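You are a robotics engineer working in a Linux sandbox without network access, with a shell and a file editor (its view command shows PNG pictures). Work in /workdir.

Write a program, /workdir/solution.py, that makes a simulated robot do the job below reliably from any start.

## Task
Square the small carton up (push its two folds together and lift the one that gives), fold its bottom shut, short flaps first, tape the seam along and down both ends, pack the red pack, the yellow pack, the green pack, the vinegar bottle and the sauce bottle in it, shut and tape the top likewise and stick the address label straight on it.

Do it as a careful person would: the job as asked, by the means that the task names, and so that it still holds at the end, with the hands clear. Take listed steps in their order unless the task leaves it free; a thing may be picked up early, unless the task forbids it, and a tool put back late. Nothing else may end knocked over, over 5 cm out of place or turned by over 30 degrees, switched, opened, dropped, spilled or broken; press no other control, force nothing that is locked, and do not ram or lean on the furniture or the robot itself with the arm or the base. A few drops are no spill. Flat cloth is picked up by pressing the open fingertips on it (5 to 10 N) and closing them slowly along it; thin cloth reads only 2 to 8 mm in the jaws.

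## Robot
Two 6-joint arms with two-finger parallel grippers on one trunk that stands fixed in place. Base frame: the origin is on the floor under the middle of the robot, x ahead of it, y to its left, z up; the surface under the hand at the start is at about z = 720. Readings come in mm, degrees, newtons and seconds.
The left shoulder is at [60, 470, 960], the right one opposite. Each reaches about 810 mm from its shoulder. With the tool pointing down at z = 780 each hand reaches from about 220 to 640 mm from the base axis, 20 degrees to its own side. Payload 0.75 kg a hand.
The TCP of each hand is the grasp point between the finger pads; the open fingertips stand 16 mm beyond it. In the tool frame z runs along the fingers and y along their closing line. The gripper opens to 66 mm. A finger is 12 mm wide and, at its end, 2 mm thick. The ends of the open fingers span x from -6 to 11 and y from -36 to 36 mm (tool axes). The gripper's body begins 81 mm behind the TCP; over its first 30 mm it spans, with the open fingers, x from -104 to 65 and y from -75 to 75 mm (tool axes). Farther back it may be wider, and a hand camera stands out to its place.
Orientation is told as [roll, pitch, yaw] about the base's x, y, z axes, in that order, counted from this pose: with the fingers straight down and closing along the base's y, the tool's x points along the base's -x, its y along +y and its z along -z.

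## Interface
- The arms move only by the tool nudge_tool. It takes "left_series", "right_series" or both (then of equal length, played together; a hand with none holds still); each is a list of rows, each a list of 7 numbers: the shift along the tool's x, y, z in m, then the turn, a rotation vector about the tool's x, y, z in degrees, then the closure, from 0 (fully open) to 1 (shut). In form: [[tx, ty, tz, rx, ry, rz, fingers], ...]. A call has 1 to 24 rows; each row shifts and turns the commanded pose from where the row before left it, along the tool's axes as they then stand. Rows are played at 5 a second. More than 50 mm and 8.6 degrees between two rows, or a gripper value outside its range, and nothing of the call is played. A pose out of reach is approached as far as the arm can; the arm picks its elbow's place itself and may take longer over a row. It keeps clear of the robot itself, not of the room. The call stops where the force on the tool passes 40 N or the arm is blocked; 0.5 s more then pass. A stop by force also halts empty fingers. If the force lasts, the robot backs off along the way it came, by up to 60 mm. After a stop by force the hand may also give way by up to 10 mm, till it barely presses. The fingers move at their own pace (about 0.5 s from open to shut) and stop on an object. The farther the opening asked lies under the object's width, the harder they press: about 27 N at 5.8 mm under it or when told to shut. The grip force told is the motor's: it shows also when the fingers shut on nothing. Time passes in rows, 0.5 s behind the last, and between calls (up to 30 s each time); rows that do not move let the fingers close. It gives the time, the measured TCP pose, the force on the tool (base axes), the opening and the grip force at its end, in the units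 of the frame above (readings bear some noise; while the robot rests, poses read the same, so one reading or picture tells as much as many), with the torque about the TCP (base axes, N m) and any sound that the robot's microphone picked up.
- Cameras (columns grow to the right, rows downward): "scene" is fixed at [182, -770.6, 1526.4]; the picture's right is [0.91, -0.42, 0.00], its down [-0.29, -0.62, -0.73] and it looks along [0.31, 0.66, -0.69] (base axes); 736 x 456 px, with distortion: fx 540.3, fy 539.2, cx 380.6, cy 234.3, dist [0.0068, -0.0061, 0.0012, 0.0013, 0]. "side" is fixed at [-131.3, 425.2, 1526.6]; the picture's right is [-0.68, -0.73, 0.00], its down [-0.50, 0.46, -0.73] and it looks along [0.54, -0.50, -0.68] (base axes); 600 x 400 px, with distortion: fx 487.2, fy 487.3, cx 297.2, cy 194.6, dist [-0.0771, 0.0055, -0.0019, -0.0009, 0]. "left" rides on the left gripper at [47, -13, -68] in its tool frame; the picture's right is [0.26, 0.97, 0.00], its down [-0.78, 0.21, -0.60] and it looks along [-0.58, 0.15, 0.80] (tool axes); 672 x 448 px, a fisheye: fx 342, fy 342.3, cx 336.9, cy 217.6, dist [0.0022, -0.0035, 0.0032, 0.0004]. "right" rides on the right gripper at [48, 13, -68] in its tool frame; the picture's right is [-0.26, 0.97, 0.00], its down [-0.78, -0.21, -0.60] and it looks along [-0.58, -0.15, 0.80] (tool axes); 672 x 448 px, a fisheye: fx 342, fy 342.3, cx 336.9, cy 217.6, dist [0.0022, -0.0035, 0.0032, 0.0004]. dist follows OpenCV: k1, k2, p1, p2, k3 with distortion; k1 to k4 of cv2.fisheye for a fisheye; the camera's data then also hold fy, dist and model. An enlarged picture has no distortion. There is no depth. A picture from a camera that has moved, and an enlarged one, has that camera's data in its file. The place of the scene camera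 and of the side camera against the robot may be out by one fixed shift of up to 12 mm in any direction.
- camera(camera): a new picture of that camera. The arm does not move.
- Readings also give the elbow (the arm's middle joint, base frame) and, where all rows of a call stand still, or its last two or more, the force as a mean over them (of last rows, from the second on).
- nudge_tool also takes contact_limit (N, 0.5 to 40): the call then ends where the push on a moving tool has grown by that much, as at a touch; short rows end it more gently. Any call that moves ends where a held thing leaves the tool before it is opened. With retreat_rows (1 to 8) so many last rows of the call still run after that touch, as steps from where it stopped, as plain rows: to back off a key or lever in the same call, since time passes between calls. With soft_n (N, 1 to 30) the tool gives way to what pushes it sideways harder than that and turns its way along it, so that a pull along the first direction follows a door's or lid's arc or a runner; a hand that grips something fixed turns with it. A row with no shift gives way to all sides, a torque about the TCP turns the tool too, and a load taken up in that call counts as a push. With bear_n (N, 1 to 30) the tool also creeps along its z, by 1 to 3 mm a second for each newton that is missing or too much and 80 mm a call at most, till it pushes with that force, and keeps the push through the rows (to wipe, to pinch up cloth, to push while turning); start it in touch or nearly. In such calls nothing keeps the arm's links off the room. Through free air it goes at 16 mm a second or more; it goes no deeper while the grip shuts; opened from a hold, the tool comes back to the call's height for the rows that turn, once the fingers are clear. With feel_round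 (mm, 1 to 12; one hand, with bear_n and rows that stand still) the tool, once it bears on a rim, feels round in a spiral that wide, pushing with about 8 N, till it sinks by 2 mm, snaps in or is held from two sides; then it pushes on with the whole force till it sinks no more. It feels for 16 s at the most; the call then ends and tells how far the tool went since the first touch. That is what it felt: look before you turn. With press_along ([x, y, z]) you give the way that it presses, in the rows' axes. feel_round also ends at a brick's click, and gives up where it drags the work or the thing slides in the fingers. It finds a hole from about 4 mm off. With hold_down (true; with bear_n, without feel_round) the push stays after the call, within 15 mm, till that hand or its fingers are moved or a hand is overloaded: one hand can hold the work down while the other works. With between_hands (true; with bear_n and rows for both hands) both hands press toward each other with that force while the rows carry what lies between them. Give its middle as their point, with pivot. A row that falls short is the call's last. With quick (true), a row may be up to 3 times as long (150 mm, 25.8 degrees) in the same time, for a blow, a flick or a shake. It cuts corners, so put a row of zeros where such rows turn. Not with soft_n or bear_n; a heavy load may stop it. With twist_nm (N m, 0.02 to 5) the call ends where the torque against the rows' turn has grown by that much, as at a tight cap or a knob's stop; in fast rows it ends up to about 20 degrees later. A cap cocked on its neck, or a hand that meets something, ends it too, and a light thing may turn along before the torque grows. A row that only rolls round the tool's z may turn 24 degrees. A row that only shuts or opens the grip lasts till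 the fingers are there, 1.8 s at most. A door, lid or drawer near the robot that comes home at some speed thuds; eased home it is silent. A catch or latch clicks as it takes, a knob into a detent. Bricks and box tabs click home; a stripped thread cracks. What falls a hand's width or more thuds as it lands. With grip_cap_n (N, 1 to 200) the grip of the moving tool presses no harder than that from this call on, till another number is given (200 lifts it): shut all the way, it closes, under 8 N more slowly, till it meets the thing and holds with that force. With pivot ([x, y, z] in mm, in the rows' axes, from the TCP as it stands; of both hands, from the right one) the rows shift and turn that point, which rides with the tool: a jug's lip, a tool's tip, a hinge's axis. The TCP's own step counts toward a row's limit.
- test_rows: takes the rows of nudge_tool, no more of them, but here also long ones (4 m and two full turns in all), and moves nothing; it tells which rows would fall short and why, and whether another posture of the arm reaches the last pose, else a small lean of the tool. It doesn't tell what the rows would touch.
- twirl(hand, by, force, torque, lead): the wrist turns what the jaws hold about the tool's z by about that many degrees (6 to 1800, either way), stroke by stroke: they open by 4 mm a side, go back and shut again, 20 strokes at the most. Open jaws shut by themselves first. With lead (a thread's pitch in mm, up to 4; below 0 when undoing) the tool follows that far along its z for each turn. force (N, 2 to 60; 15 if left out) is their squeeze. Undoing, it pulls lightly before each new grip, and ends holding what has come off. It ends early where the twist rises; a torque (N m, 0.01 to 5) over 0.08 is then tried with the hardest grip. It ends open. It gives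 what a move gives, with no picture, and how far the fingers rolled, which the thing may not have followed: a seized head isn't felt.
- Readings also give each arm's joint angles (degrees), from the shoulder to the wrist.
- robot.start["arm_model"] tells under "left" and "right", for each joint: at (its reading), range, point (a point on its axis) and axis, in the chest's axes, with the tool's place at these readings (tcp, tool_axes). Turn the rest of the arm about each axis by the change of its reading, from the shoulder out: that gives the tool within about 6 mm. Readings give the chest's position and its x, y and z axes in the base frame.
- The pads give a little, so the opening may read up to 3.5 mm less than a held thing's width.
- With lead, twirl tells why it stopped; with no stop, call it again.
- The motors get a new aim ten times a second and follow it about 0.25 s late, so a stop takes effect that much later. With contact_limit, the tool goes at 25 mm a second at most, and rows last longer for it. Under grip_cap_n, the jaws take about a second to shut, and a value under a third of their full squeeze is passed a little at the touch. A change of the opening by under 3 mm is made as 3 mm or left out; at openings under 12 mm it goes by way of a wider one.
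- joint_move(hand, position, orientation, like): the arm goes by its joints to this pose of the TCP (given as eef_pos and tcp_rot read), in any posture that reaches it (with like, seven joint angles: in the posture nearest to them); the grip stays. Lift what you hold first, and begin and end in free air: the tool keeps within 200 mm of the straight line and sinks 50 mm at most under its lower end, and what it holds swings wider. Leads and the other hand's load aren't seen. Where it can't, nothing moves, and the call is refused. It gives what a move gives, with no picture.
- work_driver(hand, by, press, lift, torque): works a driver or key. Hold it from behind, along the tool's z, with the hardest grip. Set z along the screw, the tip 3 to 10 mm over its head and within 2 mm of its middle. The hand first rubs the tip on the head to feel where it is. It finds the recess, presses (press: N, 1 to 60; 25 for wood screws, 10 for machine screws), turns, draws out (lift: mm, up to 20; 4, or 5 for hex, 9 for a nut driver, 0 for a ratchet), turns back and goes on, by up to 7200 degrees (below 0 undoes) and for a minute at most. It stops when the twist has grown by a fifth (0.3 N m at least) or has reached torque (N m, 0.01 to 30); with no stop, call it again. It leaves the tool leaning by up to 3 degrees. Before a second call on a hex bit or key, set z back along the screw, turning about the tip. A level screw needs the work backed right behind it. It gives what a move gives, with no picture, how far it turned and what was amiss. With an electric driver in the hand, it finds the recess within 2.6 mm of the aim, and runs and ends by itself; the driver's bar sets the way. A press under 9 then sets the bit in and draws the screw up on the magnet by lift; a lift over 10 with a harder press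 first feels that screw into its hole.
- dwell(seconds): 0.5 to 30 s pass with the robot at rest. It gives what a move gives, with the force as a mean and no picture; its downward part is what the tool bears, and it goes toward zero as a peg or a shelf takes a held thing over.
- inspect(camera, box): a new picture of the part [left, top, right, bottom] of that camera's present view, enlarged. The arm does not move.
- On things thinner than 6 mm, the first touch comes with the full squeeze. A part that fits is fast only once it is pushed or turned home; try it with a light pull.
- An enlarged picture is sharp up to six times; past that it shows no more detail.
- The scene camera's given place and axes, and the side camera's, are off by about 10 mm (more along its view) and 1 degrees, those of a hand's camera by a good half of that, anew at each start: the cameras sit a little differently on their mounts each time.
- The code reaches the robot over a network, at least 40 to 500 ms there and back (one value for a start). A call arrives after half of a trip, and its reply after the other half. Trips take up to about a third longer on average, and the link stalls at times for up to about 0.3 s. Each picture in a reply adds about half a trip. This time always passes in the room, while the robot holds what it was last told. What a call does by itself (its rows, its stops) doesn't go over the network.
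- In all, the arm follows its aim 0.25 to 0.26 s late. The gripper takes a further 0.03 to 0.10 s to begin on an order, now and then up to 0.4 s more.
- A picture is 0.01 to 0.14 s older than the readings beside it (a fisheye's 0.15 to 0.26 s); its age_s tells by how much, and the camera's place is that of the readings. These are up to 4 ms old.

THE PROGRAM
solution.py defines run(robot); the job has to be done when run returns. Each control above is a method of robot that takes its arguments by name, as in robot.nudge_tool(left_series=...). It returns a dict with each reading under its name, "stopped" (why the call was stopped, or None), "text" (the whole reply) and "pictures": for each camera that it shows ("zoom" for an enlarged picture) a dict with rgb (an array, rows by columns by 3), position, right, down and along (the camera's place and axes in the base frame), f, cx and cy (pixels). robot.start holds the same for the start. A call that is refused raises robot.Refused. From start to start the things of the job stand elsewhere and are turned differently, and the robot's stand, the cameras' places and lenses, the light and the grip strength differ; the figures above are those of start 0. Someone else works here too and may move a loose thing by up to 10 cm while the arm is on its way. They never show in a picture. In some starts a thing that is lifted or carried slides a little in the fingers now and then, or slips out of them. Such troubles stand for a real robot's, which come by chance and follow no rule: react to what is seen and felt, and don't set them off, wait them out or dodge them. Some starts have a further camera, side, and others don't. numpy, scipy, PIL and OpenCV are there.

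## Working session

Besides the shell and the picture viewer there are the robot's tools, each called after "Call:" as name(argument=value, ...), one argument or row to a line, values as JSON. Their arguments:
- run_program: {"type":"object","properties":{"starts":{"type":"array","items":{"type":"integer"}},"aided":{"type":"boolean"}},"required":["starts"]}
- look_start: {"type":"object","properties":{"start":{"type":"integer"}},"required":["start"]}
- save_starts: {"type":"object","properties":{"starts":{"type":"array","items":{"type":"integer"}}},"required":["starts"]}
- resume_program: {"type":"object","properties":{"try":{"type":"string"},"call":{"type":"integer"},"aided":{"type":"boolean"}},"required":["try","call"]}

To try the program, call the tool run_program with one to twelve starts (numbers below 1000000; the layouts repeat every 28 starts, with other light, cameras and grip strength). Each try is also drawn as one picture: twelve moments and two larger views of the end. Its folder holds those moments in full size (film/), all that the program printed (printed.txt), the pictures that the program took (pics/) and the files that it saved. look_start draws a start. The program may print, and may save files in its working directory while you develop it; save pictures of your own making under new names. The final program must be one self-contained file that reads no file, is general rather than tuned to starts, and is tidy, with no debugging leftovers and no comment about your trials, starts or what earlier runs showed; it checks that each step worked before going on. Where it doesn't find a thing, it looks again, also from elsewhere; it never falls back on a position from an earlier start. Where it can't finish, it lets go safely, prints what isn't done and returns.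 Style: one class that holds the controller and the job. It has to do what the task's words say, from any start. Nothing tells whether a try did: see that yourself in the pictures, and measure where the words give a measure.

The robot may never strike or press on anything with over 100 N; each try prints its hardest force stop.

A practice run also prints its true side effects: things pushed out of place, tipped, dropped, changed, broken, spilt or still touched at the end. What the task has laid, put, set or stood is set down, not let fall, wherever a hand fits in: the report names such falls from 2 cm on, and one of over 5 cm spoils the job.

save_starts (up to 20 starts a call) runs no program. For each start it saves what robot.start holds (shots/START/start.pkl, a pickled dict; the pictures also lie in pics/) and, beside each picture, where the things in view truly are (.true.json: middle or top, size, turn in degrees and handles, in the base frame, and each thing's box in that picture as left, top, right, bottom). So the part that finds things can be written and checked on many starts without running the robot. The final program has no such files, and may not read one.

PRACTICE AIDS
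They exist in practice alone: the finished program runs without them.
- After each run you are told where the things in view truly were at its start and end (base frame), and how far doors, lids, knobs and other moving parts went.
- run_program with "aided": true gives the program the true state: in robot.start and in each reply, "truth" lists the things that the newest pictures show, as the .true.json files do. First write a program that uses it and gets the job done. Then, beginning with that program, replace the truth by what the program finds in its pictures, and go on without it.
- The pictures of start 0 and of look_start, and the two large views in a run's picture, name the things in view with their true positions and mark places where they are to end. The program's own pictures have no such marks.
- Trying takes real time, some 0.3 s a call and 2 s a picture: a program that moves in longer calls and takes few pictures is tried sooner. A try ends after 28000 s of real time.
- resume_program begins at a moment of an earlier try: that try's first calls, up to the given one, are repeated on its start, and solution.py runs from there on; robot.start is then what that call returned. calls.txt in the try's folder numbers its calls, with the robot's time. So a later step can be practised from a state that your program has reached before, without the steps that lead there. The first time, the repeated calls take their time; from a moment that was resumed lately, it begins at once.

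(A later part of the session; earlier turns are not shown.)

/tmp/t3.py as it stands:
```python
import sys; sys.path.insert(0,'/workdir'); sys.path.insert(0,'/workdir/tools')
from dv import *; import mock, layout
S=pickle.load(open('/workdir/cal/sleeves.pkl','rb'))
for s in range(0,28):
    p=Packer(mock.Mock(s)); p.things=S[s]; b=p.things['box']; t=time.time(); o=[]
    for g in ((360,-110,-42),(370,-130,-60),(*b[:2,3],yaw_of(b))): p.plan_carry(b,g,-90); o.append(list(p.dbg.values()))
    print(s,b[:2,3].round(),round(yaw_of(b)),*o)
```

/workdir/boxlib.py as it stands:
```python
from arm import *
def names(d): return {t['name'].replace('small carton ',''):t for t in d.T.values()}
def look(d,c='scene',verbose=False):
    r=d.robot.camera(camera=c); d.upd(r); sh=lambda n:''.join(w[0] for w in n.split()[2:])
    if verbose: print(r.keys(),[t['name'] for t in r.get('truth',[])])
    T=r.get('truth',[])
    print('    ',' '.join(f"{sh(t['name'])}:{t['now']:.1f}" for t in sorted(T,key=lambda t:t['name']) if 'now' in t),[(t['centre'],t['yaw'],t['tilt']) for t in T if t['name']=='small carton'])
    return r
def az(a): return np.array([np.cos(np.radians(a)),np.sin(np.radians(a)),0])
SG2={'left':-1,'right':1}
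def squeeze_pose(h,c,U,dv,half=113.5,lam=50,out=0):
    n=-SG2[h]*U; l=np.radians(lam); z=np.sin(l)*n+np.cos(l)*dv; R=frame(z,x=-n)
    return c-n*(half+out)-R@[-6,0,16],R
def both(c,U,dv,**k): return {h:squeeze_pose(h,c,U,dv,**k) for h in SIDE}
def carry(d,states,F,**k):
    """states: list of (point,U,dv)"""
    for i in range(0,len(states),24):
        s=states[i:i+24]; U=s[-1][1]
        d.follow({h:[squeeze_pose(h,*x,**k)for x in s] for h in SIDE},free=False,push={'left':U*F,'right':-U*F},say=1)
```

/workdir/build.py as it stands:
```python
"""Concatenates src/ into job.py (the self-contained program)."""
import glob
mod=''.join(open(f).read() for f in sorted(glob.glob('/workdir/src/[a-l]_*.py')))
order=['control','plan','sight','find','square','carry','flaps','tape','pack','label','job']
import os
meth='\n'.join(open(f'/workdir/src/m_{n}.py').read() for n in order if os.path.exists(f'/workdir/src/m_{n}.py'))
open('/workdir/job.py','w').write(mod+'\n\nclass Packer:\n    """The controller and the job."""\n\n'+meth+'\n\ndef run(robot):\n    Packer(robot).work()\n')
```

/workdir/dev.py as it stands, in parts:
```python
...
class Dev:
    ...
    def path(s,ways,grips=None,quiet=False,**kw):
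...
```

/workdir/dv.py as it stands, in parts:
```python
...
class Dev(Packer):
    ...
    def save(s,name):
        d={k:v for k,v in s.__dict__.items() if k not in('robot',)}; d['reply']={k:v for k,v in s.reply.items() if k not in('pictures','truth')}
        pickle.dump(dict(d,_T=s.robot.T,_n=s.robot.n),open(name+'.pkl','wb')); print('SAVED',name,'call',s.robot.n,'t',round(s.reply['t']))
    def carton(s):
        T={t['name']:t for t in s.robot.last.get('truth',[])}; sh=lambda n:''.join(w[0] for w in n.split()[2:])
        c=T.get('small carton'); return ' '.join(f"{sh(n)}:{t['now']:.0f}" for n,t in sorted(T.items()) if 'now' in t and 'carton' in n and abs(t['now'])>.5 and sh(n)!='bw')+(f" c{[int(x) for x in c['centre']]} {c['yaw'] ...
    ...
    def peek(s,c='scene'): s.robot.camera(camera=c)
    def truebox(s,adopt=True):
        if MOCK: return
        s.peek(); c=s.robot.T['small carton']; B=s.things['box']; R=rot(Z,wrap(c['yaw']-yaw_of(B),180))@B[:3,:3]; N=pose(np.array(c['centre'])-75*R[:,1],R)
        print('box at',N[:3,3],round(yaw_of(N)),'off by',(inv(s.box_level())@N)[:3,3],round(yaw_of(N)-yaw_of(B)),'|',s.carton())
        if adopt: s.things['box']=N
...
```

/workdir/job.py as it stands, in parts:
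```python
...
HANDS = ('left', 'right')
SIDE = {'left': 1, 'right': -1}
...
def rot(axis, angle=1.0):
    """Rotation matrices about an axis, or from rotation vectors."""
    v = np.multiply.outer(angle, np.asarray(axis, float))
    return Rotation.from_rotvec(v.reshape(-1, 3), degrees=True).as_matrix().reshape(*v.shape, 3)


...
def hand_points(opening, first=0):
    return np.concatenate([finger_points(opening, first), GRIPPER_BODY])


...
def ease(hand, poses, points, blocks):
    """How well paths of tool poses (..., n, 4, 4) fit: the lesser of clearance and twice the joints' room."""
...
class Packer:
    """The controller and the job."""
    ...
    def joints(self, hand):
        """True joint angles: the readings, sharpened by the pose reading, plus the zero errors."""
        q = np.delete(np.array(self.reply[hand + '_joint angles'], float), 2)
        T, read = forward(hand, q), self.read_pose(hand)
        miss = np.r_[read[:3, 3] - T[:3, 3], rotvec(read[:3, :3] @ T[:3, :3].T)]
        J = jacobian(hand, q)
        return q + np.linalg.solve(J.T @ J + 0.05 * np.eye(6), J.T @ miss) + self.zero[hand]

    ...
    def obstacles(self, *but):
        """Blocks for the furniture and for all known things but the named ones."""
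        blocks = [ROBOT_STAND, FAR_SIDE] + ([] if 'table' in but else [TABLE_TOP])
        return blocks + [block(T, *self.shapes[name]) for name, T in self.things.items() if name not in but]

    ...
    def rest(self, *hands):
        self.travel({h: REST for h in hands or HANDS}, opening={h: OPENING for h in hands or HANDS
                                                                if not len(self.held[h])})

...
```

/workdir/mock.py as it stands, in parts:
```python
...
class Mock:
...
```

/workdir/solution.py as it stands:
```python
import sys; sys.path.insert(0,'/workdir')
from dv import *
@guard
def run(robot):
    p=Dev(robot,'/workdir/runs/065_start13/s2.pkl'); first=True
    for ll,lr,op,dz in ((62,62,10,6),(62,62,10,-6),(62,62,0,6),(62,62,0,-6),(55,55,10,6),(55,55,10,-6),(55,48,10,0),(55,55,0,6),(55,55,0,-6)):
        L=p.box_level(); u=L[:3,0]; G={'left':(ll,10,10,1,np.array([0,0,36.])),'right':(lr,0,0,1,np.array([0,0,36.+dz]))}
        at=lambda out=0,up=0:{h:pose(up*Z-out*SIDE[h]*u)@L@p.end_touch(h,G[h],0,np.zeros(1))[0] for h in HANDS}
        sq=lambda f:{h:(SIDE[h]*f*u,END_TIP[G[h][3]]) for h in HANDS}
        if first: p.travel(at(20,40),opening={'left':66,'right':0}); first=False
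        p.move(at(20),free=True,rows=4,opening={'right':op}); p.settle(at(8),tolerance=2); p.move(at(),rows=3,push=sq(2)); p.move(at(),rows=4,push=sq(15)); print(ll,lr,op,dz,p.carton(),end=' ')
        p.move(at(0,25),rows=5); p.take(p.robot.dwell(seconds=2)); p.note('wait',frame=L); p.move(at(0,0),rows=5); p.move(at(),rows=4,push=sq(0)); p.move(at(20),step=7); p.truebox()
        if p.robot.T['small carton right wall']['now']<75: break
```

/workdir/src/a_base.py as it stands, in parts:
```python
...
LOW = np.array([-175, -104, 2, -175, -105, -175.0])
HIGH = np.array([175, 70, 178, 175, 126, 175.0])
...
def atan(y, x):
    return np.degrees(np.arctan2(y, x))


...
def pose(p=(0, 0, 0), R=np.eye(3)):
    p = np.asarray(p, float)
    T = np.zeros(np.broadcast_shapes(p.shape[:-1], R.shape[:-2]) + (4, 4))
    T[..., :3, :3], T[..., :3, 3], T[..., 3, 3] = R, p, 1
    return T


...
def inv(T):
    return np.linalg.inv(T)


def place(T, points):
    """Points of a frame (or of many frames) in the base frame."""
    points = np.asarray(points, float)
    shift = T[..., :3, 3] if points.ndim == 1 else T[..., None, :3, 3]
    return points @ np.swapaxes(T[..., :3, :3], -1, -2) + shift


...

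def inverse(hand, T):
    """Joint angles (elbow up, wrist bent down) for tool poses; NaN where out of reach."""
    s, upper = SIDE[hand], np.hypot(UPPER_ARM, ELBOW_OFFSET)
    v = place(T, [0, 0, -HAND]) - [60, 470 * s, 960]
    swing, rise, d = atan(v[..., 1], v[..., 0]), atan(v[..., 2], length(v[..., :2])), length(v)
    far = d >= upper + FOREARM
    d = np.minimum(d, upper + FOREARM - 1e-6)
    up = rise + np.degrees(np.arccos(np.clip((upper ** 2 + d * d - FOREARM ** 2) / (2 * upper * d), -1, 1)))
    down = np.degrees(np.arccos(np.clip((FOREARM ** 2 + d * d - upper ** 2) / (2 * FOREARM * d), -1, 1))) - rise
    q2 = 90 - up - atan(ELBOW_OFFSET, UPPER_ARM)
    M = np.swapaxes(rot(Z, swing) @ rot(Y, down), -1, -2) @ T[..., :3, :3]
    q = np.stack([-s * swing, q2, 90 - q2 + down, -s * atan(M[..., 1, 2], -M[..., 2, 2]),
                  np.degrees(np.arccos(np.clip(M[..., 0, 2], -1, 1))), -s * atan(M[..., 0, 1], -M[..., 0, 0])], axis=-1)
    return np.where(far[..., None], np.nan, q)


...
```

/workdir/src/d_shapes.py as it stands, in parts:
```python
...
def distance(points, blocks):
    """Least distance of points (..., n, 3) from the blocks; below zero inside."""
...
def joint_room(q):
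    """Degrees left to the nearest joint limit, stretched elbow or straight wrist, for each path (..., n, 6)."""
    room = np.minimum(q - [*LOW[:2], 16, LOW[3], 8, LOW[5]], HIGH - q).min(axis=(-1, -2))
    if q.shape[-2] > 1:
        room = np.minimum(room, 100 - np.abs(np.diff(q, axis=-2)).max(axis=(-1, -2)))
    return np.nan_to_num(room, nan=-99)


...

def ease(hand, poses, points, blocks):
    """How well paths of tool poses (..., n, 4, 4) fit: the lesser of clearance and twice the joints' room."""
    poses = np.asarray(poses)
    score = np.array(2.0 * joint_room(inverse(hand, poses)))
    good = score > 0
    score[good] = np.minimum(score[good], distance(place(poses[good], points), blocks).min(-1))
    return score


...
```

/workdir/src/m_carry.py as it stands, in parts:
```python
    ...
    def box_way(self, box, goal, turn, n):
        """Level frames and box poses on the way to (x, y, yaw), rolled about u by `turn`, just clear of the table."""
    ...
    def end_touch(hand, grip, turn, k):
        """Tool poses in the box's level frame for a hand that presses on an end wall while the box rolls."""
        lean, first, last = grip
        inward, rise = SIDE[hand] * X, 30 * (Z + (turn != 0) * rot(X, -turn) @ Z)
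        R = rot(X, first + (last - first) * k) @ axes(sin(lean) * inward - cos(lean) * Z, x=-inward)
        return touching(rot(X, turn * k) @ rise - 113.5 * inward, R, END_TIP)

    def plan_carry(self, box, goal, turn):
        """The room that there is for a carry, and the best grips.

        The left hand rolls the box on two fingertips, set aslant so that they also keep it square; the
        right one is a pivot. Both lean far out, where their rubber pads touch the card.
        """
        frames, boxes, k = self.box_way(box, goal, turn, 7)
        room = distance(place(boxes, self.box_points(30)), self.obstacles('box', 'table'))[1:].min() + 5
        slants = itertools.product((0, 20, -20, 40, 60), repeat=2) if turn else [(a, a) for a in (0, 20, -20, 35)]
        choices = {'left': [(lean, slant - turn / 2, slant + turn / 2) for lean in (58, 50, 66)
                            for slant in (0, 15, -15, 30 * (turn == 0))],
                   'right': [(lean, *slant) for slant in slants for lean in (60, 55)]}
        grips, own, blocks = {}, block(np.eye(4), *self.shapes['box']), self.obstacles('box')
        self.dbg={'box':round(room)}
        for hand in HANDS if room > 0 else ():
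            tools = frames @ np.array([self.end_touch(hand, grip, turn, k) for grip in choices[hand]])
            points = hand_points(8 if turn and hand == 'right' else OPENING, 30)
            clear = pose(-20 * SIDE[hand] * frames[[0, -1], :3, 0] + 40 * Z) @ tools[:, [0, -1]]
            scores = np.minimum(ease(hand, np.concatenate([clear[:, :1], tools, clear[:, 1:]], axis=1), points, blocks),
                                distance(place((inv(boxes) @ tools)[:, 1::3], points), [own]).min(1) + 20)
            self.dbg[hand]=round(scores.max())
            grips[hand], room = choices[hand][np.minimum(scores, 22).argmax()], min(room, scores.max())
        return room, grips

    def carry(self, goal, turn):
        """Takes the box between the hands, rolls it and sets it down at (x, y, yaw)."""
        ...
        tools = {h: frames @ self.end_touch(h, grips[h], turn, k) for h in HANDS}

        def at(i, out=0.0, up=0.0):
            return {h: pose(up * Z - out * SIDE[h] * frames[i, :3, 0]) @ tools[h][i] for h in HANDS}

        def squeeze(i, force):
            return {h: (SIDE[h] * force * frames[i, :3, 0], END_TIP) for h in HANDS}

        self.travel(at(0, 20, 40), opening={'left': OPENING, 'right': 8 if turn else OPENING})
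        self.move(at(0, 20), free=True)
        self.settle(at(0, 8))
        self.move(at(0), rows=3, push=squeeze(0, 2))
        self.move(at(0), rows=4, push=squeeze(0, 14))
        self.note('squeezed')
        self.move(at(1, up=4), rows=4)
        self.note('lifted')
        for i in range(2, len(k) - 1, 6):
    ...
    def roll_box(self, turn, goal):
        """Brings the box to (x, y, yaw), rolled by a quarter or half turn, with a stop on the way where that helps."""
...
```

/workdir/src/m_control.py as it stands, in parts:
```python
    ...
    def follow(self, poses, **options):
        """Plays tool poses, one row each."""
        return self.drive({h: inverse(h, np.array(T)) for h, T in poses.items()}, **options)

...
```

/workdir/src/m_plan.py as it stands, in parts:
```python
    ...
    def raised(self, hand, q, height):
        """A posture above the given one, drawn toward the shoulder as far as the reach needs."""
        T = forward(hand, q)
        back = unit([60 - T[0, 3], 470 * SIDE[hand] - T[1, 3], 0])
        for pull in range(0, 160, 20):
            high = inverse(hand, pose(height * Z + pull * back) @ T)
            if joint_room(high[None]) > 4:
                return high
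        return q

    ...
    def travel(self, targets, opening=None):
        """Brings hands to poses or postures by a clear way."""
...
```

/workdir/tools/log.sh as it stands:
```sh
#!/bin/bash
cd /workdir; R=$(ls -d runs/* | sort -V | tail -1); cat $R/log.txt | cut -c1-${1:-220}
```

View /workdir/start0/pics/000_scene.png

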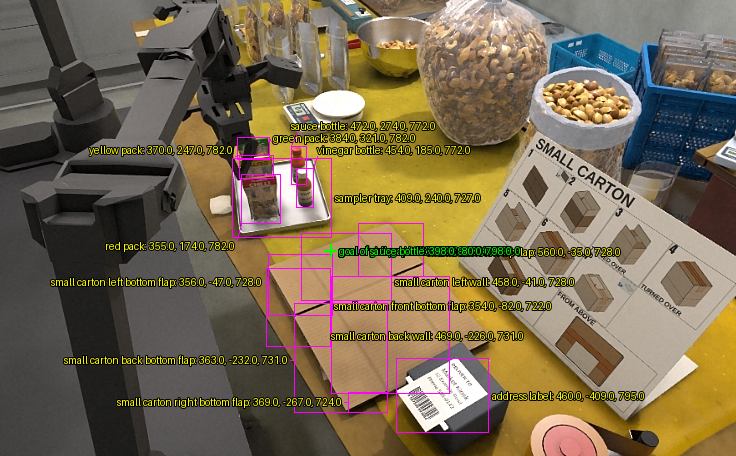

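```bash
cd /workdir && cat gunlib.py; cat runs/060_start13/solution.py; cat plan.py | head -120
```

```text
from plan import *
def gun(d):
    for t in d.r.get('truth',[]):
        if 'tape' in t['name'] or 'strip' in t['name']: print('    ',{k:v for k,v in t.items() if k not in('box','size')})
def gun_in_tool(beta,flip=True):
    c,s=np.cos(np.radians(beta)),np.sin(np.radians(beta))
    return (Rz(180) if flip else np.eye(3))@np.column_stack([[-c,0,s],[0,1,0],[-s,0,-c]])
class GG: T=gun_in_tool(52); grip=np.array([-42,-14,-4.])
ROLLER=np.array([140.5,-49.5,0])
def gunpose(P,e,move):
    """tool pose for roller centre P, handle elevation e over the direction of travel `move` (level)"""
    m=unit(move); e=np.radians(e); a=-(m*np.cos(e)+Z*np.sin(e)); b=-m*np.sin(e)+Z*np.cos(e)
    G=np.column_stack([a,b,np.cross(a,b)]); return np.array(P,float)+G@(GG.grip-ROLLER),G@GG.T.T
def roller(d):
    p,R=d.pose('right'); return p+R@GG.T@(ROLLER-GG.grip)
def gunintool(d):
    g=d.T['red tape gun']; p,R=d.pose('right'); print('gun',g['centre'],g['yaw'],g['tilt'],'in tool',R.T@(np.array(g['centre'])-p),'expected',-GG.T@GG.grip,{k:v for k,v in g.items() if k not in('box','size','centre','yaw','tilt','name')})
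def grab(d,beta=48):
    g=d.T['red tape gun']; G=Rz(g['yaw']); p=np.array(g['centre'],float)+G@GG.grip; R=G@gun_in_tool(beta).T
    enter(d,'right',[(p+Z*z,R) for z in (150,70,0)])
    d.to(right=(p+Z*50,R),grips={'right':0}); d.to(right=(p+Z*2,R),step=12,say=1)
    d.setgrip('right',1,5); d.say(['right'])
    d.by(right=Z*30,step=8,say=1,free=False,push={'right':Z*3.7}); d.cam('right'); gunintool(d)
    d.by(right=Z*170,step=20,say=1,free=False); d.cam('right'); d.cam('scene'); gunintool(d)
def holdpose(c,U,th,g=None,u=-30,al=42,rho=54):
    W=np.cross(Z,U); t=np.radians(th); R=frame(-Z+U*np.tan(np.radians(al)),x=-U)
    return c+U*u+Z*(68+rho*np.cos(t)+2)-R@[-6 if al<0 else 11,0,16],R
def holdgrip(th,rho=54): return max(0,1-2*(75-rho*np.sin(np.radians(th)))/66)
def hold(d,c,U):
    enter(d,'left',[holdpose(c+Z*z,U,50) for z in (60,30,0)]+[holdpose(c,U,90)])
    d.to(left=holdpose(c+Z*12,U,50),grips={'left':0})
    for th,f in ((55,4),(65,9),(75,12),(85,14),(90,18)):
        d.to(left=holdpose(c,U,th),n=3,free=False,grips={'left':holdgrip(th)},push={'left':-Z*f})
    report(d,U,np.cross(Z,U))
def gsay(d,c,U,tag=''):
    W=np.cross(Z,U); B=np.array([U,W,Z]); N=names(d)
    print(tag,f"t{d.r['t']:.0f} roller",B@(roller(d)-c),'F',B@np.array(d.r['right_force']),'w',d.r['right_width'],'gunerr',B@(np.array(N['red tape gun']['centre'])-d.pose('right')[0]+d.pose('right')[1]@GG.T@GG.grip),getattr(d,'heard',''))
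    d.heard=''
def sidehold(c,U,z=0,u=-10,w=54):
    W=np.cross(Z,U); n=Rz(-58)@U; R=frame(-Z+n,x=-n)
    return c+U*u+W*w+Z*(70+z)-R@[11,0,16],R
class Roll:
    def __init__(s,d,c,U):
        s.d,s.c,s.U=d,c,U; s.W=np.cross(Z,U); s.off=np.array([0,-8.,0]); s.B=np.column_stack([U,s.W,Z])
    def G(s,u,z,e): return gunpose(s.c+s.B@(np.array([u,0,70+z])+s.off),e,-s.U)
    def go(s,u,z,e,n=None,F=0,gain=.7,tag='',zoom=False,step=8,rows=2):
        d=s.d; N=np.zeros(3) if n is None else s.B@unit([n[0],0,n[1]])
        p,R=s.G(u,z,e); P=p+R@GG.T@(ROLLER-GG.grip); com=p+R@GG.T@(np.array([25,-5,0])-GG.grip)
        d.moment={'right':(np.cross(P-p,N*F)+np.cross(com-p,Z*3.7))/1000}
        d.to(right=(p,R),free=False,step=step,n=rows,push={'right':N*F+Z*3.7})
        err=s.B.T@(roller(d)-P)
        if F: s.off+=gain*s.B.T@N*(N@(roller(d)-P))
        d.cam('side'); gsay(d,s.c,s.U,f'{tag} ({u:.0f},{z:.0f},{e:.0f}) rerr{err} off{s.off}')
        if zoom: d.zoomat('side',s.c+Z*60,90)
import sys,os; sys.path.insert(0,'/workdir')
from gunlib import *
def run(robot):
    tolog(); d=Bot(robot,pickle.load(open('/workdir/st054.pkl','rb'))[0]); look(d); look(d,'side')
    c,U,W=boxpose(d); print(c,U); m=-U; top=c+Z*70
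    hold(d,c,U)
    for k in('scene','side'): CAMS[k]=robot.camera(camera=k)['pictures'][k]
    r=Roll(d,c,U)
    glide(d,'right',*r.G(230,70,82),free=False); r.go(170,0,82,step=30); r.go(160,-50,82,step=30); r.go(140,-50,82)
    for f in (3,6,6): r.go(122,-50,82,(-1,0),f)
    for z in (-25,0): r.go(122,z,82,(-1,0),6,gain=.3)
    r.go(122,20,82,(-1,0),5,gain=0); r.off[0]=-6; r.go(95,20,82,zoom=1)
    for u in (95,95,75,55): r.go(u,13,82,(0,-1),8,gain=.5)
    d.by(left=Z*25,free=False,push={'left':Z*0},step=10)
    d.to(left=sidehold(c,U,25,u=10),free=False); d.to(left=sidehold(c,U,u=10),free=False,step=8,push={'left':-Z*15})
    r.go(20,13,76,(0,-1),8,zoom=1)
    pickle.dump((d.state(),r.off,c,U),open('/workdir/st060.pkl','wb')); print('SAVED')
    for u,e in ((-10,68),(-40,58),(-70,48),(-95,40)): r.go(u,13,e,(0,-1),8,zoom=u==-95)
    r.off[0]=0
    r.go(-115,13,35,(0,-1),7,gain=0); r.go(-135,10,32,(0,-1),4,gain=0); r.go(-137,-15,30,zoom=1)
    for f in (3,6,6): r.go(-125,-15,30,(1,0),f,gain=.5)
    for z in (-30,-50): r.go(-125,z,30,(1,0),6,gain=.3,zoom=z==-50)
    for u in (-135,-150,-170,-200): r.go(u,-50,30,tag='off')
    d.by(left=Z*10,free=False,push={'left':Z*0},n=3); d.by(left=Z*50); park(d,['left']); r.go(-200,100,50,step=30); r.go(0,200,80,step=30)
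    d.jmove('left',*lookpose('left',c-U*280+W*60+Z*150,c-U*110+Z*40)); d.cam('left')
from boxlib import *
import itertools
def solve(h,poses,branch):
    """joint path through the poses, starting on wrist branch +1/-1"""
    q=ik(h,*poses[0])
    if q is None: return None
    if branch<0:
        w=lambda x:(x+180)%360-180
        q=np.array([*q[:3],w(q[3]+180),-q[4],w(q[5]+180)])
    Q=[q]
    for p,R in poses[1:]:
        n=ik(h,p,R,q)
        if n is None: return None
        n[[3,5]]=q[[3,5]]+(n[[3,5]]-q[[3,5]]+180)%360-180
        q=n; Q.append(q)
    return np.array(Q)
def margin(Q):
    if Q is None: return -999
    m=np.minimum(Q-LO,HI-Q); m[:,2]=np.minimum(m[:,2],Q[:,2]-18)
    jump=np.abs(np.diff(Q,axis=0)).max() if len(Q)>1 else 0
    return min(m.min(),np.abs(Q[:,4]).min()+5,40-jump)
def boxpts(x,y,z,n=(2,2,2)): return np.array(list(itertools.product(*[np.linspace(*r,k) for r,k in zip((x,y,z),n)])))
BODY=np.vstack([boxpts((-22,22),(-77,77),(-102,-75),(2,5,2)),boxpts((-104,-58),(-23,23),(-140,-97)),boxpts((45,65),(-22,22),(-95,-68)),boxpts((-32,32),(-32,32),(-230,-110),(2,2,4))])
def sdf(P,c,R,half):
    d=np.abs((P-c)@R)-half
    return np.linalg.norm(np.maximum(d,0),axis=-1)+np.minimum(d.max(-1),0)
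def sq(h,c,U,dv,lam,half=113.5,out=0):
    n=-SG2[h]*U; l=np.radians(abs(lam)); z=np.sin(l)*n+np.cos(l)*dv; R=frame(z,x=-n*np.sign(lam))
    return c-n*(half+out)-R@[-6 if lam>0 else 11,0,16],R
def tilt(U,a): return -Z*np.cos(np.radians(a))+np.cross(Z,U)*np.sin(np.radians(a))
def dense(P,k=3): return [P[0]]+[(a[0]+(b[0]-a[0])*t,a[1]@rv(logR(a[1].T@b[1])*t)) for a,b in zip(P,P[1:]) for t in np.arange(1,k+1)/k]
def enter(d,h,poses):
    poses=dense(poses)
    Q=max((solve(h,poses,b) for b in(1,-1)),key=margin); print(h,'margin',margin(Q),Q[0],Q[-1])
    assert margin(Q)>0
    d.jmove(h,*poses[0],like=Q[0]); d.say([h])
def tumble(d,c,yaw0,c1,yaw1,zend,off=(0,25),F=7,ll=55,dl=20,lr=45,dr=(0,20)):
    U=az(yaw0); o=np.cross(Z,U)*off[0]+Z*off[1]; c=np.array(c,float); top=np.array([*c1,900.])
    def P(ctr,k,out=0):
        Uk=az(yaw0+(yaw1-yaw0)*k); Q=Rz((yaw1-yaw0)*k)@rv(U*-90*k); p=ctr+Q@o
        return {'left':sq('left',p,Uk,tilt(Uk,dl-90*k),ll,out=out),'right':sq('right',p,Uk,tilt(Uk,dr[0]+(dr[1]-dr[0])*k),lr,out=out)}
    end=np.array([*c1,zend])
    A=[P(c+Z*z,0,25) for z in np.linspace(140,0,7)]; B=[P(c,0,x) for x in (18,12,7,3,0)]
    C=[P(c+(top-c)*k,0) for k in np.linspace(.1,1,10)]; D=[P(top,k) for k in np.linspace(0,1,25)[1:]]
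    E=[P(top+(end-top)*k,1) for k in np.linspace(0,1,11)[1:]]; G=[P(end,1,x) for x in (5,12,22,35)]+[P(end+Z*z,1,35) for z in(20,45,70)]
    for h in SIDE: enter(d,h,[p[h] for p in A+B+C+D+E+G])
    def go(S,F,U,**k): d.follow({h:[p[h] for p in S] for h in SIDE},push={'left':U*F,'right':-U*F},say=1,**k)
    go(A,0,U,grips={'left':0,'right':1}); go(B,0,U,free=False); go(B[-1:]*4,F,U,free=False); look(d)
    go(C,F,U,free=False); go(D,F,az(yaw1),free=False); look(d); go(E,F,az(yaw1),free=False); go(E[-1:]*4,0,U,free=False); look(d)
    go(G,0,U,free=False); look(d)
def park(d,hands=SIDE):
    d.to(**{h:(np.array([330,300.*SIDE[h],1080]),None) for h in hands})
    for h in hands: d.jmove(h,np.array([300,300.*SIDE[h],1100]),R0,like=np.array([40,0,80,0,90,40.]))
def boxpose(d):
    N=names(d); a,b=np.array(N['left wall']['centre']),np.array(N['right wall']['centre']); U=unit((b-a)*[1,1,0]); return (a+b)/2,U,np.cross(Z,U)
def flap_path(hinge,n,R,angles,rho,tip=(2,0,16),gap=5):
    out=[]
    for th in angles:
        t=np.radians(th); r=np.interp(th,*rho); p=hinge+r*(np.sin(t)*n+np.cos(t)*Z)+gap*(np.sin(t)*Z-np.cos(t)*n)
        out.append((p-R@np.array(tip,float),R))
    return out
def lean(n,a,side=0):
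    """hand pointing down, leaning its tip toward n by a and toward Z x n by side; camera outward"""
    return frame(-Z+n*np.tan(np.radians(a))+np.cross(Z,n)*np.tan(np.radians(side)),x=-n)
def report(d,U,W,end='bottom',tag=''):
    d.upd(d.robot.camera(camera='side')); N=names(d); s=''
    for h in SIDE:
        p,R=d.pose(h); f=np.array(d.r[h+'_force']); e2=p-d.des[h][0]
        s+=f" {h[0]} e{np.array([e2@U,e2@W,e2[2]])} F{np.array([f@U,f@W,f[2]])}"
    print(tag,f"t{d.r['t']:.0f}",s,'| short',*[N[f'{h} {end} flap']['now'] for h in SIDE],'long',*[N[f'{h} {end} flap']['now'] for h in('front','back')],'shear',N['left wall']['now'],'at',boxpose(d)[0][:2],N['small carton']['yaw'],N['small carton']['tilt'])
FLIP={'left':False,'right':False}
def straddle(h,c,U,n,psi,g,al=25,u=78,w=50,z=-6):
    s=SG2[h]; zz=-s*U*np.cos(np.radians(al))-Z*np.sin(np.radians(al)); up=unit(Z-zz*zz[2])
    yo=-n*np.cos(np.radians(psi))+up*np.sin(np.radians(psi)); R=frame(zz,y=yo)
    if (R[:,0]@(up+n)>0)!=FLIP[h]: R=R@Rz(180)
    return c+s*U*u-n*(75-w)+Z*(68+z)-R@[-3 if FLIP[h] else 8,0,16]+yo*(g/2+1),R
def compliance(h,q):
    J=jac(h,q)[:3]; return J@np.diag(1/KP)@J.T*1000
def fold(d,h,hinge,n,pose,th0,th1,rho,f0=0,fmax=14,step=9,radial=.4,rep=None,grip=None):
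    """pose(th)->(R,tip); closed-loop arc"""
    f=f0; th=th0
    for i in range(30):
        th=min(th+step,th1); t=np.radians(th); R,tip=pose(th); nv=np.cos(t)*n-np.sin(t)*Z; rv_=np.sin(t)*n+np.cos(t)*Z
        p=hinge+rho*rv_-2*nv-R@tip
        f=max(f,np.interp(th,[0,12],[0,5]))
        d.to(**{h:(p,R)},n=2,free=False,push={h:f*(nv-radial*rv_)},grips=grip and {h:grip(th)})
        q,Q=d.pose(h); x=q+Q@tip+2*nv-hinge; thm=np.degrees(np.arctan2(x@n,x[2])); lag=(p-q)@nv
        if th>0: f=np.clip(f+.7*lag/(nv@compliance(h,d.q(h))@nv),0,fmax)
        print(f'   th {th:.0f} meas {thm:.0f} rho {np.hypot(x@n,x[2]):.0f} lag {lag:.1f} f {f:.1f}',end=' ')
        if rep: rep()
        if thm>th1-3 or d.r['stopped']: return f
        th=min(th,thm+3)
def movebox(d,c,yaw0,c1,yaw1,F=12,z=20,ll=50,dl=(10,10),lr=40,dr=(20,30)):
    c=np.array(c,float); end=np.array([*c1,c[2]-3])
    def P(ctr,k,out=0):
        Uk=az(yaw0+(yaw1-yaw0)*k); p=ctr+Z*z
        return {'left':sq('left',p,Uk,tilt(Uk,dl[0]+(dl[1]-dl[0])*k),ll,out=out),'right':sq('right',p,Uk,tilt(Uk,dr[0]+(dr[1]-dr[0])*k),lr,out=out)}
    A=[P(c+Z*z,0,25) for z in np.linspace(140,0,7)]; B=[P(c,0,x) for x in (18,12,7,3,0)]
    C=[P(c+Z*z,0) for z in (5,10,15,20)]; D=[P(c+(end-c)*k+Z*20,k) for k in np.linspace(0,1,13)[1:]]
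    E=[P(end+Z*z,1) for z in (15,10,5,0)]; G=[P(end,1,x) for x in (5,12,22,35)]+[P(end+Z*z,1,35) for z in(20,45,70,100)]
    for h in SIDE: enter(d,h,[p[h] for p in A+B+C+D+E+G])
    def go(S,F,U,**k): d.follow({h:[p[h] for p in S] for h in SIDE},push={'left':U*F,'right':-U*F},say=1,**k)
    U=az(yaw0); U1=az(yaw1)
    go(A,0,U,grips={'left':0,'right':0}); go(B,0,U,free=False); go(B[-1:]*4,F,U,free=False); look(d)
    go(C,F,U,free=False); go(D,F,U1,free=False); look(d); go(E,F,U1,free=False); go(E[-1:]*4,0,U,free=False); look(d)
    go(G,0,U,free=False); look(d)
def jline(h,qa,qb):
    S=[fk(h,qa+(qb-qa)*k) for k in np.linspace(0,1,41)]
    n=int(np.ceil(40*max(max(np.linalg.norm(a[0]-b[0])/36,np.linalg.norm(logR(a[1].T@b[1]))/6.5) for a,b in zip(S,S[1:]))))
    return [fk(h,qa+(qb-qa)*k) for k in np.linspace(0,1,max(n,1)+1)[1:]]
def glide(d,h,p,R,**k):
    qa=d.qd[h]; qb=ik(h,p,R,qa); d.follow({h:jline(h,qa,qb)},**k)
```

```bash
cd /workdir && python3 - <<'E'
import re
s=open('src/m_carry.py').read()
s=s.replace("""        choices = {'left': [(lean, slant - turn / 2, slant + turn / 2) for lean in (58, 50, 66)
                            for slant in (0, 15, -15, 30 * (turn == 0))],
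""","""        choices = {'left': [(lean, slant, slant + turn) for slant in np.array([20, 10, 0, -10, -20, 35]) * (-1 if turn > 0 else 1)
                            for lean in (56, 50, 62)],
""")
s=s.replace("inward, rise = SIDE[hand] * X, 30 * (Z + (turn != 0) * rot(X, -turn) @ Z)",
"inward, rise = SIDE[hand] * X, 30 * (Z + (turn != 0) * rot(X, -turn) @ Z) + (hand == 'right') * 3 * Z")
open('src/m_carry.py','w').write(s)
E
python3 build.py && python3 /tmp/t3.py
cat > solution.py <<'E'
import sys; sys.path.insert(0,'/workdir')
from dv import *
@guard
def run(robot):
    import os
    st=os.getcwd().split('start')[-1]
    p=Dev(robot,f'/workdir/runs/065_start{st}/s2.pkl')
    p.roll_box(-90,np.array([360,-110,-42.])); p.rest(); p.truebox(); p.save('s3')
    p.peek('side')
E
```

```text
0 [ 387. -210.] -87 [30, 31, 28] [30, 37, 28] [30, 9, 41]
1 [ 397. -113.] -101 [17, 39, 41] [17, 44, 41] [17, -10, 43]
2 [ 426. -180.] -86 [14, 39, 41] [14, 44, 43] [14, 11, 43]
3 [ 402. -144.] -95 [47, 39, 33] [47, 44, 33] [47, 4, 41]
4 [ 349. -167.] -92 [10, 39, 41] [15, 44, 41] [15, 23, 41]
5 [ 439. -172.] -83 [19, 31, 29] [19, 40, 29] [18, 11, 29]
6 [ 483. -138.] -79 [54, 39, 27] [69, 41, 27] [50, 13, 27]
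7 [ 429. -128.] -64 [47, 28, 26] [47, 32, 26] [47, 24, 26]
8 [ 454. -200.] -73 [5, 6, 31] [30, -1, 31] [57, 18, 31]
9 [410. -81.] -101 [29, 39, 41] [24, 44, 41] [31, -5, 43]
10 [ 365. -173.] -90 [13, 39, 41] [13, 43, 41] [13, 21, 43]
11 [ 399. -163.] -93 [27, 39, 30] [27, 44, 30] [27, 6, 41]
12 [ 460. -211.] -68 [50, 9, 26] [53, 12, 26] [53, 18, 26]
13 [ 393. -100.] -91 [34, 39, 26] [31, 44, 26] [51, 25, 33]
14 [371. -89.] -109 [18, 39, 41] [18, 44, 43] [14, -198, 43]
15 [ 522. -136.] -66 [15, 15, 29] [15, 26, 29] [-3]
16 [ 491. -145.] -83 [16, 39, 39] [16, 44, 39] [14, -4, 39]
17 [ 363. -104.] -95 [22, 39, 41] [22, 44, 41] [24, 26, 41]
18 [ 463. -185.] -85 [54, 39, 26] [60, 44, 26] [59, -21, 26]
19 [ 335. -183.] -89 [-6] [1, 30, 41] [4, 30, 41]
20 [ 502. -123.] -83 [54, 39, 38] [54, 44, 38] [36, -3, 38]
21 [ 366. -237.] -93 [26, 33, 41] [33, 23, 41] [31, -22, 41]
22 [ 383. -226.] -83 [28, 25, 41] [33, 3, 43] [41, 16, 43]
23 [ 432. -248.] -67 [37, 19, 26] [37, 14, 26] [37, 23, 26]
24 [ 365. -119.] -95 [27, 39, 41] [27, 44, 41] [26, 22, 41]
25 [360. -55.] -90 [2, 39, 37] [-4] [31, 33, 42]
26 [ 379. -232.] -81 [22, 19, 35] [28, 20, 35] [34, 20, 42]
27 [ 424. -162.] -90 [31, 39, 41] [31, 44, 43] [31, 4, 43]
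```

Call:
resume_program(
  try="065_start13",
  call=72,
  aided=true,
)

```text
start 13: the program ran to its end; ended at 153 s after 22 calls; force stops 0; side effects: none; picture: runs/070_start13/film.png
truly, at the start (base frame, mm): small carton middle [396.0, 50.0, 722.0], turned -91.0 degrees; red pack middle [400.0, 326.0, 782.0], turned 91.0 degrees; small carton inside top [334.0, 52.0, 798.0], turned -91.0 degrees; yellow pack middle [325.0, 320.0, 782.0], turned 94.0 degrees; green pack middle [250.0, 314.0, 782.0], turned 97.0 degrees; vinegar bottle middle [363.0, 418.0, 772.0], turned 94.0 degrees; sauce bottle middle [273.0, 411.0, 772.0], turned 94.0 degrees; address label middle [442.0, -327.0, 795.0], turned -86.0 degrees; small carton front bottom flap middle [289.0, 53.0, 722.0], turned to 0.0 degrees (shut 90.0, open 0.0); small carton left bottom flap middle [294.0, 88.0, 728.0], turned to 0.0 degrees (shut 90.0, open 0.0); small carton back bottom flap middle [286.0, -97.0, 731.0], turned to 0.0 degrees (shut 90.0, open 0.0); small carton left wall middle [396.0, 85.0, 728.0], turned to 2.0 degrees (shut 90.0, open 0.0); small carton back wall middle [392.0, -100.0, 731.0], turned to 178.0 degrees (shut 90.0, open 0.0); small carton right bottom flap middle [289.0, -132.0, 724.0], turned to -0.0 degrees (shut 90.0, open 0.0); sampler tray middle [322.0, 360.0, 727.0], turned 94.0 degrees; small carton right wall middle [391.0, -135.0, 724.0], turned to 2.0 degrees (shut 90.0, open 0.0)
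truly, at the end (base frame, mm): small carton middle [335.0, -133.0, 864.0], turned -52.0 degrees; red pack middle [400.0, 326.0, 782.0], turned 91.0 degrees; yellow pack middle [325.0, 320.0, 782.0], turned 94.0 degrees; green pack middle [250.0, 314.0, 782.0], turned 97.0 degrees; vinegar bottle middle [363.0, 418.0, 772.0], turned 94.0 degrees; sauce bottle middle [273.0, 411.0, 772.0], turned 94.0 degrees; address label middle [442.0, -327.0, 795.0], turned -86.0 degrees; small carton front bottom flap middle [335.0, -133.0, 970.0], turned to 0.2 degrees (shut 90.0, open 0.0); small carton right bottom flap middle [464.0, -171.0, 966.0], turned to -0.0 degrees (shut 90.0, open 0.0); small carton right wall middle [464.0, -171.0, 864.0], turned to 91.6 degrees (shut 90.0, open 0.0); sampler tray middle [322.0, 360.0, 727.0], turned 94.0 degrees; small carton left bottom flap middle [325.0, 4.0, 966.0], turned to 0.0 degrees (shut 90.0, open 0.0); small carton back bottom flap middle [453.0, -34.0, 970.0], turned to 0.0 degrees (shut 90.0, open 0.0); label feeder middle [468.0, -325.0, 757.0], turned -86.0 degrees; small carton front top flap middle [336.0, -132.0, 758.0], turned to 1.5 degrees (shut 90.0, open 0.0); small carton right top flap middle [464.0, -171.0, 762.0], turned to -0.0 degrees (shut 90.0, open 0.0)
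truly, parts that move: small carton front bottom flap turns from 90 (shut) to 0 (open) degrees: 0 at the start, 0 to 0.2 on the way, 0.2 at the end; small carton left bottom flap turns from 90 (shut) to 0 (open) degrees: 0 at the start, 0 to 0 on the way, 0 at the end; small carton back bottom flap turns from 90 (shut) to 0 (open) degrees: 0 at the start, 0 to 0 on the way, 0 at the end; small carton left wall turns from 90 (shut) to 0 (open) degrees: 2 at the start, 2 to 93.9 on the way, 91.6 at the end; small carton back wall turns from 90 (shut) to 0 (open) degrees: 178 at the start, 86.1 to 178 on the way, 88.4 at the end; small carton right bottom flap turns from 90 (shut) to 0 (open) degrees: -0 at the start, -0 to -0 on the way, -0 at the end; small carton right wall turns from 90 (shut) to 0 (open) degrees: 2 at the start, 2 to 93.9 on the way, 91.6 at the end; small carton right top flap turns from 90 (shut) to 0 (open) degrees: -0 at the start, -0 to -0 on the way, -0 at the end
```

```bash
cd /workdir && tools/log.sh
```

```text
carry [ 360. -110.  -42.] -90 26 {'left': (50, np.int64(20), np.int64(-70)), 'right': (55, 0, 0)}
squeezed t131 l e[-1.8  2.   3.3] F[-14  -1   1] r e[ 0.6 -2.   2.4] F[14  1 -1] | lw:90 rw:90 c[394, -100, 722] -90 0
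lifted t132 l e[-1.7  3.9  1.9] F[-12   4   2] r e[ 0.5 -2.8  1.2] F[13  3  0] | lw:91 rw:91 c[391, -102, 741] -90 1
2 t134 l e[-3.6  1.3 -7.5] F[-12   1  -3] r e[-2.4 -1.   1.6] F[12 -4  1] | lw:94 rw:94 c[378, -110, 795] -79 11
8 t136 l e[-1.8 -0.5 -5.2] F[-4  1 -3] r e[-0.8  0.3  4.4] F[ 9 -4 -1] | lw:94 rw:94 c[360, -122, 831] -66 26
14 t138 l e[-0.5  2.  -1.4] F[-10   0   1] r e[0.9 0.2 4.4] F[10 -3  0] | lw:94 rw:94 c[336, -140, 852] -55 49
20 t140 l e[ 2.1  7.4 -0.7] F[-9  1  3] r e[3.6 1.9 5.5] F[ 8 -6  0] | lw:94 rw:94 c[327, -161, 855] -45 71
down t141 l e[4.  8.6 7.2] F[-17   4  11] r e[ 5.2  4.1 13.2] F[12  0 10] | lw:93 rw:93 c[326, -162, 854] -44 76
box at [394.1 -86.8 864. ] -52 off by [ 9.8 40.   0. ] -10 | rw:92 c[335, -133, 864] -52 90
SAVED s3 call 93 t 153
```

```bash
cd /workdir && sed -i "s/opening={'left': OPENING, 'right': 8 if turn else OPENING})/opening={'left': OPENING, 'right': self.ro if turn else OPENING})/" src/m_carry.py && python3 build.py && cat > solution.py <<'E'
import sys; sys.path.insert(0,'/workdir')
from dv import *
@guard
def run(robot):
    p=Dev(robot,f'/workdir/runs/065_start13/s2.pkl')
    def note(tag,**k):
        if tag in (2,8,20,'down'): print('   ',tag,p.carton())
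    p.note=note
    A,B=np.array([385,-100,-62.]),np.array([400,-110,-72.])
    for ll,ro,lr,sl in ((57,0,55,(0,0)),(63,8,55,(0,0)),(57,8,55,(40,-20)),(57,0,60,(40,-20))):
        p.ro=ro
        for goal,turn in ((A,-90),(B,90)):
            g={'left':(ll,20,-70) if turn<0 else (ll,-70,20),'right':(lr,*(sl if turn<0 else sl[::-1]))}
            p.plan_carry=lambda *a:(9,g)
            if turn>0:
                p.end_touch=lambda hand,grip,turn,k:Packer.end_touch(hand,grip,turn,k)
            p.carry(goal,turn); p.rest(); p.truebox()
E
python3 - <<'E'
import sys; sys.path.insert(0,'/workdir'); sys.path.insert(0,'/workdir/tools')
from dv import *; import mock
p=Dev(mock.Mock(13),'/workdir/runs/065_start13/s2.pkl')
A,B=np.array([385,-100,-62.]),np.array([400,-110,-72.])
b=p.things['box']
for goal,turn in ((A,-90),(B,90),(A,-90)):
    fr,bx,k=p.box_way(b,goal,turn,7)
    for ll,ro,lr,sl in ((57,0,55,(0,0)),(63,8,55,(0,0)),(57,8,55,(40,-20)),(57,0,60,(40,-20))):
        g={'left':(ll,20,-70) if turn<0 else (ll,-70,20),'right':(lr,*(sl if turn<0 else sl[::-1]))}
        print(turn,g,[ease(h,(fr@p.end_touch(h,g[h],turn,k))[None],hand_points(66,30),p.obstacles('box')) for h in HANDS])
    b=bx[-1]
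E
```

```text
-90 {'left': (57, 20, -70), 'right': (55, 0, 0)} [array([7.6]), array([26.2])]
-90 {'left': (63, 20, -70), 'right': (55, 0, 0)} [array([-0.2]), array([26.2])]
-90 {'left': (57, 20, -70), 'right': (55, 40, -20)} [array([7.6]), array([-450.3])]
-90 {'left': (57, 20, -70), 'right': (60, 40, -20)} [array([7.6]), array([-457.])]
90 {'left': (57, -70, 20), 'right': (55, 0, 0)} [array([-443.7]), array([23.2])]
90 {'left': (63, -70, 20), 'right': (55, 0, 0)} [array([-455.8]), array([23.2])]
90 {'left': (57, -70, 20), 'right': (55, -20, 40)} [array([-443.7]), array([-468.2])]
90 {'left': (57, -70, 20), 'right': (60, -20, 40)} [array([-443.7]), array([-472.3])]
-90 {'left': (57, 20, -70), 'right': (55, 0, 0)} [array([-443.7]), array([26.2])]
-90 {'left': (63, 20, -70), 'right': (55, 0, 0)} [array([-455.8]), array([26.2])]
-90 {'left': (57, 20, -70), 'right': (55, 40, -20)} [array([-443.7]), array([-468.5])]
-90 {'left': (57, 20, -70), 'right': (60, 40, -20)} [array([-443.7]), array([-472.6])]
```

```bash
cd /workdir && python3 - <<'E'
s=open('src/a_base.py').read()
s=s.replace('''def inverse(hand, T):
    """Joint angles (elbow up, wrist bent down) for tool poses; NaN where out of reach."""''','''def inverse(hand, T, bend=1):
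    """Joint angles (elbow up; `bend` is the sign of the wrist's bend) for tool poses; NaN where out of reach."""''')
s=s.replace('''    q = np.stack([-s * swing, q2, 90 - q2 + down, -s * atan(M[..., 1, 2], -M[..., 2, 2]),
                  np.degrees(np.arccos(np.clip(M[..., 0, 2], -1, 1))), -s * atan(M[..., 0, 1], -M[..., 0, 0])], axis=-1)''',
'''    q = np.stack([-s * swing, q2, 90 - q2 + down, -s * atan(bend * M[..., 1, 2], -bend * M[..., 2, 2]),
                  bend * np.degrees(np.arccos(np.clip(M[..., 0, 2], -1, 1))),
                  -s * atan(bend * M[..., 0, 1], -bend * M[..., 0, 0])], axis=-1)''')
open('src/a_base.py','w').write(s)
s=open('src/d_shapes.py').read()
s=s.replace('''    room = np.minimum(q - [*LOW[:2], 16, LOW[3], 8, LOW[5]], HIGH - q).min(axis=(-1, -2))
''','''    room = np.minimum(q - [*LOW[:2], 16, *LOW[3:]], HIGH - q).min(axis=(-1, -2))
    room = np.minimum(room, np.abs(q[..., 4]).min(-1) - 8)
''')
s=s.replace("def ease(hand, poses, points, blocks):","def ease(hand, poses, points, blocks, bend=1):").replace("joint_room(inverse(hand, poses))","joint_room(inverse(hand, poses, bend))")
open('src/d_shapes.py','w').write(s)
s=open('src/m_control.py').read()
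s=s.replace("{h: inverse(h, np.array(T)) for h, T in poses.items()}","{h: inverse(h, np.array(T), np.sign(self.goal[h][4])) for h, T in poses.items()}")
open('src/m_control.py','w').write(s)
s=open('src/m_plan.py').read()
s=s.replace("pose(height * Z + pull * back) @ T)","pose(height * Z + pull * back) @ T, np.sign(q[4]))")
open('src/m_plan.py','w').write(s)
s=open('src/m_carry.py').read()
s=s.replace("        lean, first, last = grip\n","        lean, first, last = grip[:3]\n")
s=s.replace("self.travel(at(0, 20, 40), opening=","self.travel({h: inverse(h, T, grips[h][3]) for h, T in at(0, 20, 40).items()}, opening=")
s=s.replace("""            scores = np.minimum(ease(hand, np.concatenate([clear[:, :1], tools, clear[:, 1:]], axis=1), points, blocks),
                                distance(place((inv(boxes) @ tools)[:, 1::3], points), [own]).min(1) + 20)
            self.dbg[hand]=round(scores.max())
            grips[hand], room = choices[hand][np.minimum(scores, 22).argmax()], min(room, scores.max())
""","""            paths = np.concatenate([clear[:, :1], tools, clear[:, 1:]], axis=1)
            scores = np.minimum([ease(hand, paths, points, blocks, bend) for bend in (1, -1)],
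                                distance(place((inv(boxes) @ tools)[:, 1::3], points), [own]).min(1) + 20).T
            self.dbg[hand]=round(scores.max())
            best = np.minimum(scores, 22).argmax()
            grips[hand], room = (*choices[hand][best // 2], 1 - 2 * (best % 2)), min(room, scores.max())
""")
open('src/m_carry.py','w').write(s)
E
python3 build.py; python3 - <<'E'
import sys; sys.path.insert(0,'/workdir'); sys.path.insert(0,'/workdir/tools')
from dv import *; import mock
p=Dev(mock.Mock(13),'/workdir/runs/065_start13/s2.pkl')
b=p.things['box']
for goal in ((360,-110,-42),(385,-100,-62),(400,-120,-90)):
    fr,bx,k=p.box_way(b,goal,-90,7); print(goal)
    for h in HANDS:
      for lean in (57,65):
        o=[]
        for a,c in ((60,-30),(45,-45),(30,-60),(20,-70),(0,-90),(20,-20),(0,0),(30,0),(0,-30)):
            o.append([int(max(-9,ease(h,(fr@p.end_touch(h,(lean,a,c),-90,k))[None],hand_points(66,30),p.obstacles('box'),bd)[0])) for bd in (1,-1)])
        print(h,lean,*o)
E
```

```text
(360, -110, -42)
left 57 [-9, -3] [-9, 1] [-9, 22] [7, 36] [28, 35] [-9, -5] [-9, -3] [-9, 2] [-9, 9]
left 65 [-9, 22] [-9, 25] [-9, 36] [-3, 36] [0, 26] [-9, 22] [-9, 22] [-9, 26] [-9, 29]
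right 57 [-9, -9] [-9, -9] [-9, -9] [-9, -9] [-9, -9] [-9, -9] [22, -3] [-9, -3] [-9, -9]
right 65 [-9, -9] [-9, -9] [-9, -9] [-9, -9] [-9, -9] [-9, -9] [7, -9] [-9, -9] [-9, -9]
(385, -100, -62)
left 57 [-9, 11] [-9, 23] [-9, 36] [7, 45] [36, 36] [7, 30] [7, 7] [-9, 4] [47, 47]
left 65 [-9, 33] [-9, 38] [-9, 50] [-2, 55] [37, 37] [-2, 40] [11, 30] [-9, 28] [53, 53]
right 57 [-9, -5] [-9, -9] [-9, -9] [-9, -9] [-9, -9] [-8, 9] [22, 22] [-9, 30] [22, -5]
right 65 [-9, -1] [-9, -9] [-9, -9] [-9, -9] [-9, -9] [-9, 9] [7, 7] [-9, 15] [7, -1]
(400, -120, -90)
left 57 [-9, 33] [-9, 39] [-9, 27] [7, 20] [7, 7] [7, 46] [61, 61] [-9, 39] [50, 50]
left 65 [-9, 33] [-9, 38] [-9, 35] [-2, 30] [20, 20] [-2, 56] [61, 66] [-9, 50] [52, 52]
right 57 [-9, 27] [-9, 30] [-9, 15] [-8, 5] [20, -9] [-8, 30] [22, 22] [-9, 30] [22, 22]
right 65 [-9, 14] [-9, 16] [-9, 15] [-9, 15] [7, 2] [-9, 17] [7, 7] [-9, 15] [7, 7]
```

```bash
cd /workdir && cat > solution.py <<'E'
import sys; sys.path.insert(0,'/workdir')
from dv import *
@guard
def run(robot):
    p=Dev(robot,f'/workdir/runs/065_start13/s2.pkl')
    def note(tag,**k):
        if tag in (2,8,20,'down'): print('   ',tag,p.carton())
    p.note=note
    A,B=np.array([385,-100,-62.]),np.array([400,-120,-85.])
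    for ll,ls,ro,lr,sl in ((65,30,0,57,(0,0)),(65,30,8,57,(0,0)),(57,30,0,57,(0,0)),(65,45,0,57,(0,-30))):
        p.ro=ro
        for goal,turn in ((A,-90),(B,90)):
            g={'left':(ll,ls,ls-90,-1) if turn<0 else (ll,ls-90,ls,-1),'right':(lr,*(sl if turn<0 else sl[::-1]),1)}
            p.plan_carry=lambda *a:(9,g)
            p.carry(goal,turn); print(p.joints('left')); p.rest(); p.truebox()
E
python3 mock.py 13 | tail -5
```

```text
               ~~~~~~^^^^^^^^^^^^^^^^^^^^^^^^
    raise LinAlgError("SVD did not converge")
numpy.linalg.LinAlgError: SVD did not converge
start 13 calls 13 pics 0 t 19
numpy/linalg/_linalg.py:2431: RuntimeWarning: invalid value encountered in det
  r = _umath_linalg.det(a, signature=signature)
```

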